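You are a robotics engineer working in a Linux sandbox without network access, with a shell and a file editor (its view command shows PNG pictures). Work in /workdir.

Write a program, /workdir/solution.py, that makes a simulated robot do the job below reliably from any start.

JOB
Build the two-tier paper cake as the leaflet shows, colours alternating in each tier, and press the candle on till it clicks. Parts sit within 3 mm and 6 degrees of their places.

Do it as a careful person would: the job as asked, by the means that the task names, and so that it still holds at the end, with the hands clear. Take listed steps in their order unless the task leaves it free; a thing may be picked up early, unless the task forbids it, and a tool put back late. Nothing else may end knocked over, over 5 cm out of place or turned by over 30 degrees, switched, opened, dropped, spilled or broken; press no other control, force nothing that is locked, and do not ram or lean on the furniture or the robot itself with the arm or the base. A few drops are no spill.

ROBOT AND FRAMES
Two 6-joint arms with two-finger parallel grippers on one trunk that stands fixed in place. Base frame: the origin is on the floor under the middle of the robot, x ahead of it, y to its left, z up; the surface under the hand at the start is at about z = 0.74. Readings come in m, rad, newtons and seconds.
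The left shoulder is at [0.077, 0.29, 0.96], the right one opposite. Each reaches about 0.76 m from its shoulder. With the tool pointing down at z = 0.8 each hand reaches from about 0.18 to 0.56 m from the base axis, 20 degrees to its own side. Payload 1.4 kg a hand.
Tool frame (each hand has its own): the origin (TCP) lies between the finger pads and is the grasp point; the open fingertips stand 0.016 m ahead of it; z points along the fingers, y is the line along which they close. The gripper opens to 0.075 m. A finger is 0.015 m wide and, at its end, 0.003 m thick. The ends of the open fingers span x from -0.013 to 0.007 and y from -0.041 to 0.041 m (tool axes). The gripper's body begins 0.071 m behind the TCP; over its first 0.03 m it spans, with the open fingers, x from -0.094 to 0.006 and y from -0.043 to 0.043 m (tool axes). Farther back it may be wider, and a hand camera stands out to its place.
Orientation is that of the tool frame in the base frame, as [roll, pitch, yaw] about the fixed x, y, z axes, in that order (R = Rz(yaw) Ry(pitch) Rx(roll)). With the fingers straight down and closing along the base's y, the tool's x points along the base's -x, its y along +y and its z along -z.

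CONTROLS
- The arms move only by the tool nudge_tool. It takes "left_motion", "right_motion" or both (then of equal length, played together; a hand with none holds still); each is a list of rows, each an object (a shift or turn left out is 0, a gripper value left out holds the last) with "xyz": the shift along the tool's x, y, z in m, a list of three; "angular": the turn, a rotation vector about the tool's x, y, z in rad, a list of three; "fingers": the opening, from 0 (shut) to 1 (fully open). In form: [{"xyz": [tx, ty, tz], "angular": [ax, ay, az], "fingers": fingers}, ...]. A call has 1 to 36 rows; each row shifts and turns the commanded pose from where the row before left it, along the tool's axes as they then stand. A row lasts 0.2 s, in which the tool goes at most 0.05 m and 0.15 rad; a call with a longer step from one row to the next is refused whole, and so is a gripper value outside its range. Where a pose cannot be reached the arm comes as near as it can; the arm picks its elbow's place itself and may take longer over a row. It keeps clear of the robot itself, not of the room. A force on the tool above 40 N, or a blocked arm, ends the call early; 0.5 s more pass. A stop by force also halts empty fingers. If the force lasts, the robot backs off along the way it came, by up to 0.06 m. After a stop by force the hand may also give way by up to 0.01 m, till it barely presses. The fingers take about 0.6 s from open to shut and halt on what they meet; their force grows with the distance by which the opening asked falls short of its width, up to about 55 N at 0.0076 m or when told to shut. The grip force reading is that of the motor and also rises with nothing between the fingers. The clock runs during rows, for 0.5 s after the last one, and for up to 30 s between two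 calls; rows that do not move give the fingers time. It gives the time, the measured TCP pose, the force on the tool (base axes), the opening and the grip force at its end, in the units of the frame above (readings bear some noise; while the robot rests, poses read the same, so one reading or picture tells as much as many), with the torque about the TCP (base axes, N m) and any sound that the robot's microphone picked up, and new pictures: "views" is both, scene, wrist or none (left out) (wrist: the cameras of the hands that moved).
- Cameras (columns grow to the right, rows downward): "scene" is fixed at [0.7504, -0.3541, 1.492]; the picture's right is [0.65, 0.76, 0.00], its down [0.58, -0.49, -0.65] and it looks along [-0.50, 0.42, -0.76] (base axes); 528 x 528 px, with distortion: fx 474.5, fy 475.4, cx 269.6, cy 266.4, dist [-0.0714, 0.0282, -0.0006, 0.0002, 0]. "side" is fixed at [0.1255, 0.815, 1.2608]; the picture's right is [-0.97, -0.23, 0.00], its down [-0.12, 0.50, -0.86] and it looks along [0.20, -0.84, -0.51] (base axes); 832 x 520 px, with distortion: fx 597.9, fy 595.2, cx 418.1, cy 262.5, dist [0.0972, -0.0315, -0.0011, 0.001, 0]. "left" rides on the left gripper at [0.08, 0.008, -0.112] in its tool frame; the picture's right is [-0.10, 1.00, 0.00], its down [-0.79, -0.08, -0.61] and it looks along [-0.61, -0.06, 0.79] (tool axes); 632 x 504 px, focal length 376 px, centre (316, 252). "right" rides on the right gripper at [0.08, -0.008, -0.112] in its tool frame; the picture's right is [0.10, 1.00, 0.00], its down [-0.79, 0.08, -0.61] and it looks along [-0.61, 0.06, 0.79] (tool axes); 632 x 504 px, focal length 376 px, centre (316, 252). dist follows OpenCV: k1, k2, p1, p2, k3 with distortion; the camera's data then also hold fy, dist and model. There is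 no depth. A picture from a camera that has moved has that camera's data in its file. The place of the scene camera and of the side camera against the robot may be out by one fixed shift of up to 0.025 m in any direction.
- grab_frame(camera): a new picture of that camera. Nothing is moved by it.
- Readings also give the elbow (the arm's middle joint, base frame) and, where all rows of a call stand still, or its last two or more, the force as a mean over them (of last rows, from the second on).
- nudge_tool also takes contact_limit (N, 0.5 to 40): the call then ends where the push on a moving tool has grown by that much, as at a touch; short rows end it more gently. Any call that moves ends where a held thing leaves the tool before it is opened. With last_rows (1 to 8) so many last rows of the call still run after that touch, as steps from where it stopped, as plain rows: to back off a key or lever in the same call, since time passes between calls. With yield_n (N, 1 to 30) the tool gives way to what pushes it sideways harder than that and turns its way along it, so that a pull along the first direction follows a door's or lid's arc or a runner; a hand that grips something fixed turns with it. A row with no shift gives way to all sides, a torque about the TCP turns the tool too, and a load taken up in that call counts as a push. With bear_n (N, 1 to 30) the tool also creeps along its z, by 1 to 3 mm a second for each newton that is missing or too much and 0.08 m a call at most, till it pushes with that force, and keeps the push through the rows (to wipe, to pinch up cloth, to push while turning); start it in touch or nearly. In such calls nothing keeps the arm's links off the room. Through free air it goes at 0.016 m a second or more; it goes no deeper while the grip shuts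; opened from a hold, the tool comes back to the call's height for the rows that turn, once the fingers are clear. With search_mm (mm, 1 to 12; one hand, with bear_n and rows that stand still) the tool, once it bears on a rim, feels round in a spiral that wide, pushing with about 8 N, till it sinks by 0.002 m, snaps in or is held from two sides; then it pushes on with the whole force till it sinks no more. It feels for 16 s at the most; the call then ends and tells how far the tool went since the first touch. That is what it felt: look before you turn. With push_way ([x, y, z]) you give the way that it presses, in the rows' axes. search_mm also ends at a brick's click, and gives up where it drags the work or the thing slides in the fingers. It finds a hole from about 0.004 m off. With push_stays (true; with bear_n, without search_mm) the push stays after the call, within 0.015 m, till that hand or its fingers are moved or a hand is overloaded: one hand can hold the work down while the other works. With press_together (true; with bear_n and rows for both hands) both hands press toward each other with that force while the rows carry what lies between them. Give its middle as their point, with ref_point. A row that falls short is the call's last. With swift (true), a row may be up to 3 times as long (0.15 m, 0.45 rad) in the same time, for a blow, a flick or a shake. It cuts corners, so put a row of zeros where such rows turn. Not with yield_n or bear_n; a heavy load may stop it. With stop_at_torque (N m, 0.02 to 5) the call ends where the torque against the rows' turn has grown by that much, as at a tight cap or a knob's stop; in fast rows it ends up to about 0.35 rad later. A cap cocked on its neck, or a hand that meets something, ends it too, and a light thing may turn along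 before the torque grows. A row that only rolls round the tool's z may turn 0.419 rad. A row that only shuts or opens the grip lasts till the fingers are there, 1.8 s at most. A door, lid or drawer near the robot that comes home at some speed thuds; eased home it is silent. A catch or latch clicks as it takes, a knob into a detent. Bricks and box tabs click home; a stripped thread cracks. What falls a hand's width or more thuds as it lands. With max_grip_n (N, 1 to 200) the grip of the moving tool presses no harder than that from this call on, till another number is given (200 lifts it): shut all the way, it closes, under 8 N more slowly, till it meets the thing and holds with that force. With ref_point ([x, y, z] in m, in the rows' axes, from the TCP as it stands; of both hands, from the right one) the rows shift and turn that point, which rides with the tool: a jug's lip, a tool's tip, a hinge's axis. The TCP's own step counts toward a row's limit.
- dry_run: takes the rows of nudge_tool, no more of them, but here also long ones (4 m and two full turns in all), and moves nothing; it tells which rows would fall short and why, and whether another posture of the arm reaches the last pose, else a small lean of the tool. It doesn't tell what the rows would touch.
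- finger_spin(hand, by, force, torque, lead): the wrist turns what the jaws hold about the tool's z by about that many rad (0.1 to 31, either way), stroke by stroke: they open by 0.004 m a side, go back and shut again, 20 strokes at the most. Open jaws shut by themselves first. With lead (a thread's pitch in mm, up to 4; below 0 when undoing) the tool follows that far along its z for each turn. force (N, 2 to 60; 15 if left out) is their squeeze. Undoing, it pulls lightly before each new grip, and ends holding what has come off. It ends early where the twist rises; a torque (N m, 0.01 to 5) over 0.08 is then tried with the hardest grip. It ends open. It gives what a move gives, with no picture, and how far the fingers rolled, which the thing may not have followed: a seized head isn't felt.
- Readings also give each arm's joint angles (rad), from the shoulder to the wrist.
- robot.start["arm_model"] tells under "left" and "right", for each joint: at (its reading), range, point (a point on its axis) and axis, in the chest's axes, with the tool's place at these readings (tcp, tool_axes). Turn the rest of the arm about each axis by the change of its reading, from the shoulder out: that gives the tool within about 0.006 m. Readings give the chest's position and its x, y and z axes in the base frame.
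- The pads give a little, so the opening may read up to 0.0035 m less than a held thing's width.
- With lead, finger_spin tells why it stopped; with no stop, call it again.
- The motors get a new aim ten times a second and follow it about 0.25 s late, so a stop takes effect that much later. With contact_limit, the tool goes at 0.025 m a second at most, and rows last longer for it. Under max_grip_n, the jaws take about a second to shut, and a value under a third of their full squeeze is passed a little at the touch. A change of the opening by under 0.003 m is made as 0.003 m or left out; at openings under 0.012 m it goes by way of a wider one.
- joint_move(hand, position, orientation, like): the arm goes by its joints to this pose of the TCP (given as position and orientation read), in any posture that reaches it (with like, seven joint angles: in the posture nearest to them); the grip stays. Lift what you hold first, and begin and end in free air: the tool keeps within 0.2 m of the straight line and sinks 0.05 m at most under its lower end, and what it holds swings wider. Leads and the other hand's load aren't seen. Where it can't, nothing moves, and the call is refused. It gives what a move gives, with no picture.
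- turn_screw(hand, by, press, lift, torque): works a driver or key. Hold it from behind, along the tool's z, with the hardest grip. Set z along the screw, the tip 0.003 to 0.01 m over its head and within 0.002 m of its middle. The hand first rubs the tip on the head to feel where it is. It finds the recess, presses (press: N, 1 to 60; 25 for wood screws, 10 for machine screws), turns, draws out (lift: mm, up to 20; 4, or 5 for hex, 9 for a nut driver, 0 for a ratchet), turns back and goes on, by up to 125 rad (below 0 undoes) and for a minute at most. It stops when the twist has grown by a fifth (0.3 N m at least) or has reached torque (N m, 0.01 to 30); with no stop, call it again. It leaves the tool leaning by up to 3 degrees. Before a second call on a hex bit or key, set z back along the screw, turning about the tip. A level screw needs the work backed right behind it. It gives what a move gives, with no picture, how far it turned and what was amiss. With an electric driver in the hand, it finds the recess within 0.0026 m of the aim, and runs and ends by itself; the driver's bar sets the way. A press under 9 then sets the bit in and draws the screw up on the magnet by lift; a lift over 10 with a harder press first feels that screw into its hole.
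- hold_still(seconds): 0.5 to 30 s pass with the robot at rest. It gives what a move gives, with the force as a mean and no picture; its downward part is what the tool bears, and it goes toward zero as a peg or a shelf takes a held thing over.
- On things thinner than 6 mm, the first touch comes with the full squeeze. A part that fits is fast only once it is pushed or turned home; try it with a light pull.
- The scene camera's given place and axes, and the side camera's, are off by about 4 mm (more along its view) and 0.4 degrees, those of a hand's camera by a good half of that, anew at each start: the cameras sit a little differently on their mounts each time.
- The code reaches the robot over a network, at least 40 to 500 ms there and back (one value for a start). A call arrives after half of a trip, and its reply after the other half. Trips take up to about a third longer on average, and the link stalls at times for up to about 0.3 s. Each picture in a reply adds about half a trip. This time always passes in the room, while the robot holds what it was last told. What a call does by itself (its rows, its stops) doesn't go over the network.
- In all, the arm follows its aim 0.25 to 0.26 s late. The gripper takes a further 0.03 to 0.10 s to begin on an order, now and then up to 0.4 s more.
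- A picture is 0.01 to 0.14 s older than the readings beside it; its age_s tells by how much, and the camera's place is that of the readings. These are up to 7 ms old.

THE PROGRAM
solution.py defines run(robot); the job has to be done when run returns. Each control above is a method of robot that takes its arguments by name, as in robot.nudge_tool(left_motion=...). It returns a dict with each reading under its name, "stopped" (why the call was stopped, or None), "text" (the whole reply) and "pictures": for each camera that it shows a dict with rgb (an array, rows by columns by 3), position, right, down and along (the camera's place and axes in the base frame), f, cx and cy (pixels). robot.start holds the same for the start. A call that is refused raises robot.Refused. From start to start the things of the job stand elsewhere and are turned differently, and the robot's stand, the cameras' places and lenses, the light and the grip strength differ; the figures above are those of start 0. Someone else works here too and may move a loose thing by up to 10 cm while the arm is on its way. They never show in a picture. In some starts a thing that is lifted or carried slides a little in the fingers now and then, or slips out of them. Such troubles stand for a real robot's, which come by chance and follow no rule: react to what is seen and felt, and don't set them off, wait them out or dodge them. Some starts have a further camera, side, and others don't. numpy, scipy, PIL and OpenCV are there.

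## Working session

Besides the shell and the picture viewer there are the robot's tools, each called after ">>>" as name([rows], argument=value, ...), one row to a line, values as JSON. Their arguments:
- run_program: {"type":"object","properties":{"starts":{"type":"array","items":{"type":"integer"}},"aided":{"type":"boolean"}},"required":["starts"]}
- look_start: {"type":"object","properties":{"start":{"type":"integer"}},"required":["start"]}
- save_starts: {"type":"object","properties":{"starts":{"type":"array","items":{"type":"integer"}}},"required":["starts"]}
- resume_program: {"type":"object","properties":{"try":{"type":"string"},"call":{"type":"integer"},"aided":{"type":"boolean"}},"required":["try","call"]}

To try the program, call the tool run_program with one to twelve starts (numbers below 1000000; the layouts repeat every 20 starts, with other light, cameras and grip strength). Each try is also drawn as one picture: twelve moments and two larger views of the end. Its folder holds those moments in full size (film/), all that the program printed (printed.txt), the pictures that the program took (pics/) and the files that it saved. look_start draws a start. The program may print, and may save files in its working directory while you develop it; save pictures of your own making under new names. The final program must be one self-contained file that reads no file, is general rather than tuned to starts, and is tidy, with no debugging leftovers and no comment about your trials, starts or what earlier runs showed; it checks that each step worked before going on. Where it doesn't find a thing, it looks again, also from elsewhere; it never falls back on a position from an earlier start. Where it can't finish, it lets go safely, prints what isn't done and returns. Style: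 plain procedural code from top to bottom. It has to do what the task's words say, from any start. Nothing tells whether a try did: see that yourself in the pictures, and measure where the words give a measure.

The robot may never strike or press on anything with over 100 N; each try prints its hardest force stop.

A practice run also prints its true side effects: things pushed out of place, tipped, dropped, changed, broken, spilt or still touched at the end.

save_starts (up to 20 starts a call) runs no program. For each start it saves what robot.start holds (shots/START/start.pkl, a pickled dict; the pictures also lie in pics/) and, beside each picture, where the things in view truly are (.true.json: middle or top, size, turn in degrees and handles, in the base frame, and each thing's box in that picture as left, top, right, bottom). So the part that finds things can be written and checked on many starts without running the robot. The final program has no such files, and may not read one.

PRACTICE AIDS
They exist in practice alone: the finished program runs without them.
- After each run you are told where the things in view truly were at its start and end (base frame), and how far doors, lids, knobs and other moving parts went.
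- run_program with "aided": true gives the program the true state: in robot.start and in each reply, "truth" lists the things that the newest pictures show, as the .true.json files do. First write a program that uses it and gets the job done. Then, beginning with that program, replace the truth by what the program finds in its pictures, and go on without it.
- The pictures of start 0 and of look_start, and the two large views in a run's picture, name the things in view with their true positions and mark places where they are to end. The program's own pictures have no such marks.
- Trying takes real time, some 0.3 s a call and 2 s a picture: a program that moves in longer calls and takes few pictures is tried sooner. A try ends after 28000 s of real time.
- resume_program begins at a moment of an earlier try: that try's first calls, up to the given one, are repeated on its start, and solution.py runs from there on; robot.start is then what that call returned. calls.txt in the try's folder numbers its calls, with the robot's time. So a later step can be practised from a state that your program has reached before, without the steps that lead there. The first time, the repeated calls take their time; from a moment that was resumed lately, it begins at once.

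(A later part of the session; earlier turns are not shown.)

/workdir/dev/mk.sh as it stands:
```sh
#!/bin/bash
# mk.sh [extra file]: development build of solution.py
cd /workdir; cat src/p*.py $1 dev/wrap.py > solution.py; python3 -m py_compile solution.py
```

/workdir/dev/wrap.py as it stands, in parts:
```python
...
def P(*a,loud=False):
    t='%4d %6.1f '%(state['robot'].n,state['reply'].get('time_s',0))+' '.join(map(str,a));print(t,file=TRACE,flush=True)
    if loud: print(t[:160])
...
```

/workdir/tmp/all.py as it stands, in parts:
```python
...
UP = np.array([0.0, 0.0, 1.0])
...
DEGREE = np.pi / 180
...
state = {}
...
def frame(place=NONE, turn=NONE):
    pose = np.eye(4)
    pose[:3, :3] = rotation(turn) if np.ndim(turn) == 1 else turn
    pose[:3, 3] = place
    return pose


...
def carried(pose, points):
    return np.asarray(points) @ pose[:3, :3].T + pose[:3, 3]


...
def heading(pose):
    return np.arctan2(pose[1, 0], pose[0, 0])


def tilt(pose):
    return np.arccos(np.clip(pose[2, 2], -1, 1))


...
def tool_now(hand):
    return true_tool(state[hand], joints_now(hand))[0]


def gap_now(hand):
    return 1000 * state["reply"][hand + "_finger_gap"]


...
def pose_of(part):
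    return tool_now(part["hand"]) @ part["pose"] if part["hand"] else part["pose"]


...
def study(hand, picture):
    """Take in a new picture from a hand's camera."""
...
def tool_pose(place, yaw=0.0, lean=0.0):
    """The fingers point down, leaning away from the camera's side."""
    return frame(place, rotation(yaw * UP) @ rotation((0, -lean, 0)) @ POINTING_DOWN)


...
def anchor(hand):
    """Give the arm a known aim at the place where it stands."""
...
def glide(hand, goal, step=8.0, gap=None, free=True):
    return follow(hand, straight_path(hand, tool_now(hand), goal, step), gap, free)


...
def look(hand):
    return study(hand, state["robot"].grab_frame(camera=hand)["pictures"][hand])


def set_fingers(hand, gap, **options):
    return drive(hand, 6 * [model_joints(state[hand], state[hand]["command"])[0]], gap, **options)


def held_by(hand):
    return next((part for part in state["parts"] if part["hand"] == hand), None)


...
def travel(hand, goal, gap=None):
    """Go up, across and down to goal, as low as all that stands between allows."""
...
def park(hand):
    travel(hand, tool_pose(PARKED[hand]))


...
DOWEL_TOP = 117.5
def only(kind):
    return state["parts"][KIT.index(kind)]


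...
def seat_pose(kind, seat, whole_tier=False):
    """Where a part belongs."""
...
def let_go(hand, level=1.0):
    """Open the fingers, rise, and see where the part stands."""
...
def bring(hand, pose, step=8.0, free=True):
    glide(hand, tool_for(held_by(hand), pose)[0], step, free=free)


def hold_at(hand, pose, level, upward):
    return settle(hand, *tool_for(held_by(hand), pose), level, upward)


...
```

>>> resume_program(try="009_start10", call=484)

```text
start 10: the program ran to its end; ended at 1039 s after 35 calls; force stops 1, the hardest at 40 N; side effects: none; picture: runs/011_start10/film.png
truly, at the start (base frame, m): gold cake drum middle [0.385, 0.097, 0.804], turned -90.0 degrees; large pink cake wedge middle [0.265, 0.265, 0.772], turned 0.0 degrees; large brown cake wedge middle [0.269, 0.345, 0.772], turned 180.0 degrees; large pink cake wedge middle [0.364, 0.345, 0.772], turned 0.0 degrees; large brown cake wedge middle [0.266, 0.425, 0.772], turned 0.0 degrees; large pink cake wedge middle [0.367, 0.425, 0.772], turned 180.0 degrees; large brown cake wedge middle [0.367, 0.265, 0.772], turned 180.0 degrees; large pink cake wedge middle [0.461, 0.264, 0.772], turned 0.0 degrees; large brown cake wedge middle [0.465, 0.344, 0.772], turned 180.0 degrees; small tier board middle [0.432, -0.203, 0.778], turned -90.0 degrees; small yellow cake wedge middle [0.261, -0.075, 0.768], turned 9.0 degrees; small white cake wedge middle [0.261, -0.155, 0.768], turned -7.0 degrees; small yellow cake wedge middle [0.331, -0.075, 0.768], turned -11.0 degrees; small white cake wedge middle [0.261, -0.235, 0.768], turned 6.0 degrees; small yellow cake wedge middle [0.331, -0.236, 0.768], turned 12.0 degrees; small white cake wedge middle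 [0.331, -0.155, 0.768], turned -4.0 degrees
truly, at the end (base frame, m): gold cake drum middle [0.386, 0.098, 0.804], turned -90.0 degrees; large pink cake wedge middle [0.387, 0.148, 0.784], turned 88.0 degrees; large brown cake wedge middle [0.422, 0.132, 0.784], turned 44.0 degrees; large pink cake wedge middle [0.385, 0.048, 0.784], turned -92.0 degrees; large brown cake wedge middle [0.421, 0.062, 0.784], turned -46.0 degrees; large pink cake wedge middle [0.336, 0.101, 0.784], turned 178.0 degrees; large brown cake wedge middle [0.349, 0.065, 0.784], turned -137.0 degrees; large pink cake wedge middle [0.437, 0.097, 0.784], turned 0.0 degrees; large brown cake wedge middle [0.352, 0.135, 0.784], turned 133.0 degrees; small tier board middle [0.386, 0.098, 0.823], turned 117.0 degrees; small yellow cake wedge middle [0.413, 0.116, 0.824], turned 30.0 degrees; small white cake wedge middle [0.383, 0.13, 0.824], turned 93.0 degrees; small yellow cake wedge middle [0.358, 0.112, 0.824], turned 154.0 degrees; small white cake wedge middle [0.36, 0.081, 0.824], turned -146.0 degrees; small yellow cake wedge middle [0.387, 0.066, 0.824], turned -87.0 degrees; small white cake wedge middle [0.414, 0.084, 0.824], turned -27.0 degrees
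   1  981.5  z [ 1.5  1.4 14.3] tilt 0.6 14.5 [1.2, 0.6, 2.6]
   7  991.8 centre z [-0.2  0.1 15.5] tilt 0.4 14.5 [0.7, 1.9, 0.5]
   8  993.7 down z [ 0.8  0.1 14.2] tilt 0.3 14.5 [-3.3, -3.1, 0.3]
  11  998.2 centre z [ 0.2 -0.3 14.9] tilt 0.3 14.5 [-0.4, 2.2, 0.2]
  12 1000.2 down z [ 0.5  0.7 14.2] tilt 0.3 14.5 [-1.8, -1.9, 1.3]
  19 1010.8 centre z [-1.  -0.8 14.9] tilt 0.5 14.5 [0.7, 0.1, -0.6]
  20 1012.7 down z [-0.4 -0.4 14.5] tilt 0.1 14.5 [1.9, 3.7, 3.2]
  21 1012.7  z [ 0.5 -0.6 17.6] tilt 0.6 14.5 [1.9, 3.7, 3.2]
  22 1015.2  z [ 0.8 -0.1 17.6] tilt 0.7 13.8 [2.5, 2.8, 3.2]
[]
  23 1017.6 6 z [ 1.3  0.4 16.9] tilt 0.7 13.8 [1.0, 2.0, 5.2]
[]
  24 1019.9 10 z [ 2.9  1.3 16. ] tilt 1.1 13.8 [-0.8, 0.8, 10.7]
[]
  25 1022.2 14 z [ 4.6  1.9 14.9] tilt 2.1 13.8 [-2.0, 1.8, 12.4]
[]
  26 1024.5 18 z [ 6.5  3.2 14. ] tilt 3.3 13.8 [-3.0, -0.9, 17.0]
[]
  27 1026.8 22 z [ 7.9  3.2 13.1] tilt 4.4 13.8 [-5.1, -2.2, 20.9]
[]
  28 1029.1 26 z [13.3  3.2 10.6] tilt 6.3 13.8 [-5.7, -4.1, 23.3]
['stops so far: 1, the hardest at 40 N', 'stopped in row 7 (right hand): the force on the tool passed its limit at 40 N (the readings are from after the stop); the commanded pose is now the measured one']
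  29 1031.2 30 z [27.6  7.6 -0.7] tilt 9.5 13.8 [0.0, -0.3, 3.6]
  30 1031.2  z [23.1  7.6  0.7] tilt 5.7 13.8 [0.0, -0.3, 3.6]
  31 1033.0  z [23.8  7.4  2.1] tilt 5.9 13.8 [0.9, 1.2, 1.9]
  35 1038.5  z [22.8  7.2  1.1] tilt 5.5 28.7 [-0.2, -0.7, 0.5]
calls 35 cpu 3
```

```bash
cd /workdir; ls runs/011_start10/film runs/011_start10/pics runs/010_start10/pics; ls tmp | grep -i -E "leaf|lf" | head
```

```text
runs/010_start10/pics:
540_right.json
540_right.png
541_right.json
541_right.png
543_right.json
543_right.png
545_right.json
545_right.png
547_right.json
547_right.png
549_right.json
549_right.png
551_right.json
551_right.png
553_right.json
553_right.png
556_right.json
556_right.png

runs/011_start10/film:
00_982s.png
01_982s.png
02_982s.png
03_1033s.png
04_1033s.png
05_1033s.png
06_1033s.png
07_1033s.png
08_1033s.png
09_1039s.png
10_1039s.png
11_1039s.png

runs/011_start10/pics:
541_right.json
541_right.png
542_right.json
542_right.png
562_right.json
562_right.png
571_right.json
571_right.png
573_right.json
573_right.png
577_right.json
577_right.png
```

View /workdir/runs/011_start10/film.png

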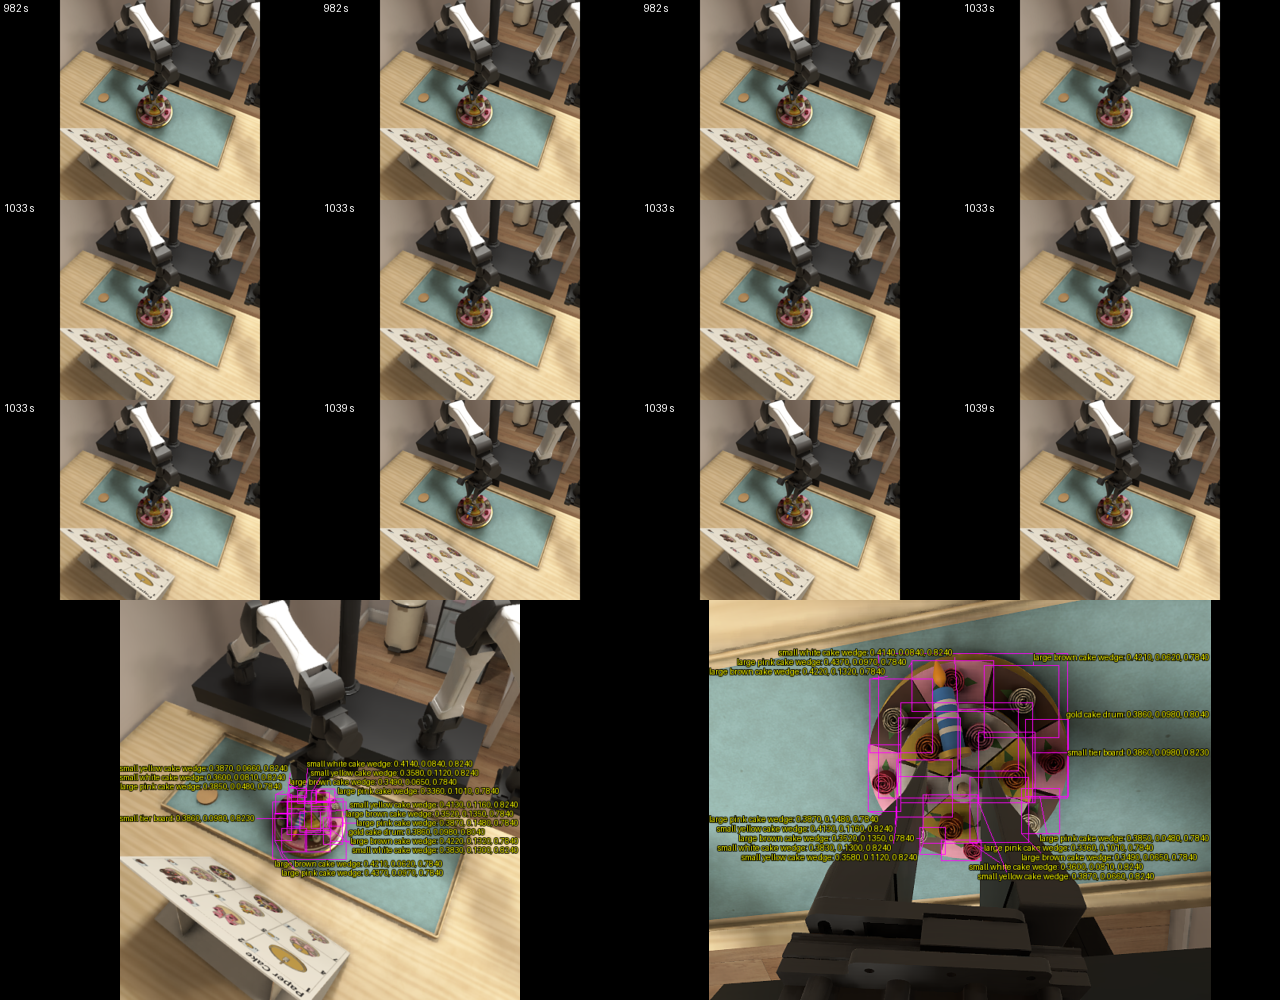

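```bash
cd /workdir; cat > dev/x2.py <<'E'
def run(robot):
    state.update(pickle.loads(pickle.load(open('/workdir/runs/009_start10/states.pkl','rb'))[484]));state['robot']=robot
    h='right';part=held_by(h);look(h)
    def rep(t=''): P(t,'z',(pose_of(part)[:3,3]-seat_pose('candle',0)[:3,3]).round(1),'tilt %.1f'%(tilt(pose_of(part))/DEGREE),'%.1f'%gap_now(h),state['reply'][h+'_wrist_force'],loud=True)
    def goal(z): return frame(carried(only('drum')['pose'],DOWEL_TOP*UP)+z*UP,heading(pose_of(part))*UP)
    bring(h,goal(5));hold_at(h,goal(3),0.4,1);rep()
    def snap(name,hand):
        p=robot.grab_frame(camera=hand)['pictures'][hand];cv2.imwrite(name+'.png',p['rgb'][:,:,::-1]);study(hand,p)
    D=only('drum')['pose'][:3,3]
    for i,(dx,dy,z,yaw,lean) in enumerate([(-20,130,850,-1.5,0.75),(0,115,835,-1.57,0.85)]):
        travel('left',tool_pose((D[0]+dx,D[1]+dy+90,z+30),yaw,lean));glide('left',tool_pose((D[0]+dx,D[1]+dy,z),yaw,lean));snap('side%d'%i,'left')
    glide('left',tool_pose((D[0],D[1]+250,900),-1.57,0.6));park('left')
    set_fingers(h,0,max_grip_n=200);rep()
    down=tool_now(h)[:3,:3].T@-UP
    r=state['reply']=robot.nudge_tool(right_motion=8*[{}],bear_n=15,search_mm=4,push_way=down.tolist())
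    print([l for l in r['text'].split('\n') if not l.startswith(('left','right_','right j','chest','time'))]);rep()
    look(h);rep()
    anchor(h);rep();look(h)
    let_go(h);rep()
    travel(h,tool_pose((470,0,900),0,0.35));snap('leaf0',h)
    travel(h,tool_pose((470,-80,900),0,0.35));snap('leaf1',h)
E
dev/mk.sh dev/x2.py
```

```text
(no output)
```

>>> resume_program(try="009_start10", call=484)

```text
start 10: the program ran to its end; ended at 1071 s after 30 calls; force stops 0; side effects: none; picture: runs/012_start10/film.png
truly, at the start (base frame, m): gold cake drum middle [0.385, 0.097, 0.804], turned -90.0 degrees; large pink cake wedge middle [0.265, 0.265, 0.772], turned 0.0 degrees; large brown cake wedge middle [0.269, 0.345, 0.772], turned 180.0 degrees; large pink cake wedge middle [0.364, 0.345, 0.772], turned 0.0 degrees; large brown cake wedge middle [0.266, 0.425, 0.772], turned 0.0 degrees; large pink cake wedge middle [0.367, 0.425, 0.772], turned 180.0 degrees; large brown cake wedge middle [0.367, 0.265, 0.772], turned 180.0 degrees; large pink cake wedge middle [0.461, 0.264, 0.772], turned 0.0 degrees; large brown cake wedge middle [0.465, 0.344, 0.772], turned 180.0 degrees; small tier board middle [0.432, -0.203, 0.778], turned -90.0 degrees; small yellow cake wedge middle [0.261, -0.075, 0.768], turned 9.0 degrees; small white cake wedge middle [0.261, -0.155, 0.768], turned -7.0 degrees; small yellow cake wedge middle [0.331, -0.075, 0.768], turned -11.0 degrees; small white cake wedge middle [0.261, -0.235, 0.768], turned 6.0 degrees; small yellow cake wedge middle [0.331, -0.236, 0.768], turned 12.0 degrees; small white cake wedge middle [0.331, -0.155, 0.768], turned -4.0 degrees
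truly, at the end (base frame, m): gold cake drum middle [0.385, 0.097, 0.804], turned -90.0 degrees; large pink cake wedge middle [0.386, 0.147, 0.784], turned 88.0 degrees; large brown cake wedge middle [0.421, 0.132, 0.784], turned 44.0 degrees; large pink cake wedge middle [0.384, 0.047, 0.784], turned -92.0 degrees; large brown cake wedge middle [0.42, 0.061, 0.784], turned -46.0 degrees; large pink cake wedge middle [0.335, 0.101, 0.784], turned 178.0 degrees; large brown cake wedge middle [0.348, 0.064, 0.784], turned -137.0 degrees; large pink cake wedge middle [0.436, 0.096, 0.784], turned 0.0 degrees; large brown cake wedge middle [0.351, 0.134, 0.784], turned 133.0 degrees; small tier board middle [0.385, 0.098, 0.823], turned 117.0 degrees; small yellow cake wedge middle [0.412, 0.115, 0.824], turned 30.0 degrees; small white cake wedge middle [0.38, 0.129, 0.824], turned 95.0 degrees; small yellow cake wedge middle [0.355, 0.111, 0.824], turned 155.0 degrees; small white cake wedge middle [0.358, 0.08, 0.824], turned -146.0 degrees; small yellow cake wedge middle [0.385, 0.065, 0.824], turned -88.0 degrees; small white cake wedge middle [0.413, 0.083, 0.824], turned -28.0 degrees
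   9  994.8  z [ 0.  -0.4 20.2] tilt 0.2 14.5 [-1.7, -2.4, -1.2]
  18 1027.9  z [-1.4 -6.6 21.5] tilt 0.4 13.8 [-0.6, -1.6, -1.0]
['the right tool went since the first touch: [0.0007, 0.0, -0.0004]']
  19 1046.4  z [ 1.4 -5.  11.8] tilt 7.6 13.8 [-0.2, 0.9, 9.1]
  20 1046.4  z [ 2.9 -4.4 14.3] tilt 8.0 13.8 [-0.2, 0.9, 9.1]
  21 1048.8  z [ 4.6 -4.5 16.6] tilt 8.4 13.8 [-0.7, -0.3, 1.9]
  25 1055.2  z [ 3.7 -5.  18.8] tilt 7.4 28.7 [2.5, 3.4, 1.5]
calls 30 cpu 7
```

```bash
cd /workdir; cut -c1-220 runs/012_start10/trace.txt | sed -n 1,24p; python3 - <<'E'
import cv2,numpy as np
r='runs/012_start10/'
cv2.imwrite('tmp/m.png',np.vstack([np.hstack([cv2.imread(r+n+'.png') for n in row]) for row in (('side0','side1'),('leaf0','leaf1'))]))
E
```

```text
   1  981.5 look right 0:0.62 1:0.65 2:0.79 3:0.78 5:0.70 6:0.71 7:0.75 8:0.55 9:0.55 11:0.70 12:0.80 13:0.70 15:0.70 16:0.72 held [-1.6  0.1 22.7] [ 44.3 165.8   2.9]
   2  984.1 glide z892 [-0.2  0.1  1.8  0.1  0.2  0. ] F [-1.8, -1.5, -1.6] gap 14.5
   9  994.8 settle False 7 [ 0.  -0.4  1.6  0.2 -0.   0. ]
   9  994.8  z [ 0.  -0.4 20.2] tilt 0.2 14.5 [-1.7, -2.4, -1.2]
  10 1001.8 travel left [371. 297. 880.] [-2.1  0.6 -1.4  0.7  0.7  0.1] q [-0.33  0.24  2.03  1.03  0.86 -1.93]
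  11 1005.5 glide z850 [ 0.8  1.5  1.5  0.5 -0.2  0.1] F [0.1, -0.6, 0.8] gap 31.8
  12 1005.5 look left 0:0.73 2:0.58 3:0.76 4:0.77 6:0.68 7:0.65 9:0.53 10:0.63 14:0.56 15:0.62 
  13 1009.5 travel left [391. 282. 865.] [-1.   1.3 -1.3  0.5  0.7  0.4] q [-0.31  0.39  1.94  1.06  0.77 -2.02]
  14 1013.3 glide z835 [ 2.1  0.5  0.8  0.4 -0.2 -0.1] F [1.3, 0.3, 0.2] gap 31.8
  15 1013.3 look left 0:0.70 2:0.65 3:0.77 4:0.73 6:0.71 7:0.46 9:0.53 15:0.73 
  16 1019.5 glide z900 [-0.7 -2.4 -0.8  0.1  0.2 -0.5] F [0.5, -0.4, 0.1] gap 31.8
  17 1026.0 travel left [250. 490. 960.] [-0.3 -0.6  2.2  0.6 -0.1  0.1] q [-0.79  0.07  1.82  1.17  1.58 -0.8 ]
  18 1027.9  z [-1.4 -6.6 21.5] tilt 0.4 13.8 [-0.6, -1.6, -1.0]
  19 1027.9 !! nudge_tool None ['the right tool went since the first touch: [0.0007, 0.0, -0.0004]']
  19 1046.4  z [ 1.4 -5.  11.8] tilt 7.6 13.8 [-0.2, 0.9, 9.1]
  20 1046.4 look right 0:0.69 1:0.68 2:0.82 3:0.77 5:0.70 6:0.72 7:0.68 8:0.66 9:0.46 11:0.72 12:0.82 13:0.81 15:0.72 16:0.74 held [-1.5  0.1 22.6] [ 44.3 165.7   3. ]
  20 1046.4  z [ 2.9 -4.4 14.3] tilt 8.0 13.8 [-0.2, 0.9, 9.1]
  21 1048.8  z [ 4.6 -4.5 16.6] tilt 8.4 13.8 [-0.7, -0.3, 1.9]
  22 1048.8 look right 0:0.67 1:0.67 2:0.83 3:0.78 5:0.69 6:0.76 7:0.66 8:0.64 9:0.41? 11:0.70 12:0.79 13:0.80 15:0.69 16:0.75 held [ 0.1 -0.1 19.5] [ 44.  164.7   3.3]
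  24 1055.2 glide z937 [-1.3 -1.6  1.8  0.1 -0.2 -0. ] F [2.5, 3.4, 1.5] gap 28.7
  25 1055.2 look right 0:0.54? 1:0.70 2:0.83 3:0.77 4:0.76 5:0.62 6:0.69 7:0.70 8:0.48 9:0.49 10:0.75 11:0.50 12:0.79 13:0.48 14:0.70 15:0.80 16:0.12? 
  25 1055.2  z [ 3.7 -5.  18.8] tilt 7.4 28.7 [2.5, 3.4, 1.5]
  27 1066.6 travel right [470.   0. 900.] [-1.3 -0.8 -0.6 -0.   0.3  0.5] q [0.7  0.87 0.88 1.06 1.78 0.63]
  28 1066.6 look right 2:0.79 7:0.56 8:0.69 12:0.63 16:0.14? 
```

View /workdir/tmp/m.png

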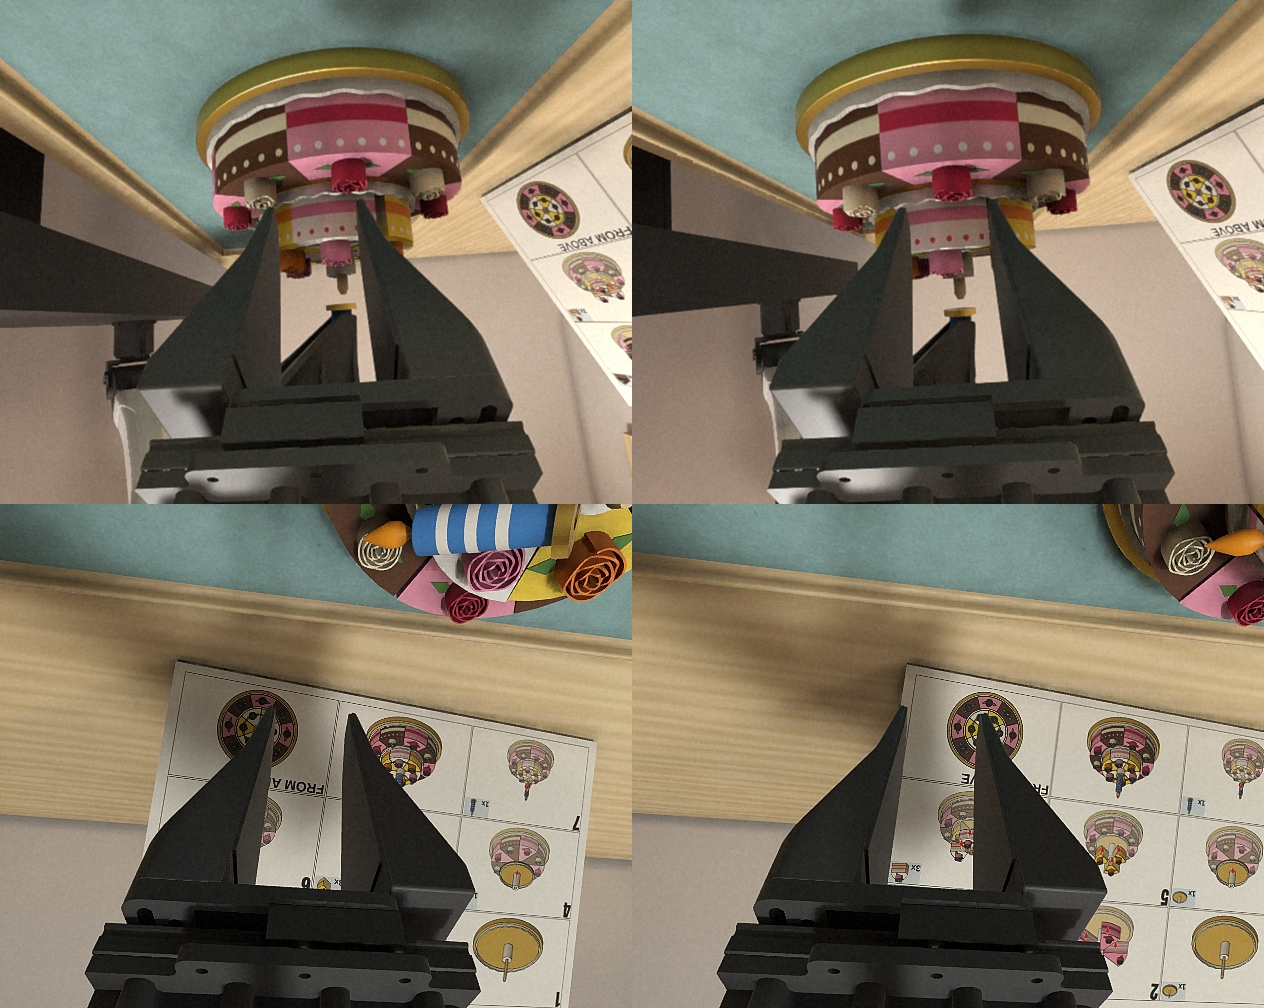

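```bash
cd /workdir; export OMP_NUM_THREADS=1; python3 - <<'E'
import cv2,numpy as np
r='runs/009_start10/';ims=[]
for n in (471,482):
    im=cv2.imread(r+'v%04d.jpg'%n)[280:600,450:770];ims.append(cv2.resize((255*(im/255.)**.6).astype(np.uint8),None,fx=2,fy=2,interpolation=cv2.INTER_CUBIC))
a=cv2.imread('runs/012_start10/side1.png')[230:340,275:385][::-1,::-1];b=cv2.imread('runs/012_start10/leaf1.png')[190:330,440:580][::-1,::-1]
cv2.imwrite('tmp/m.png',np.vstack([np.hstack(ims),np.hstack([cv2.resize(np.ascontiguousarray(x),(640,640),interpolation=cv2.INTER_CUBIC) for x in (a,b)])]))
E
```

```text
(no output)
```

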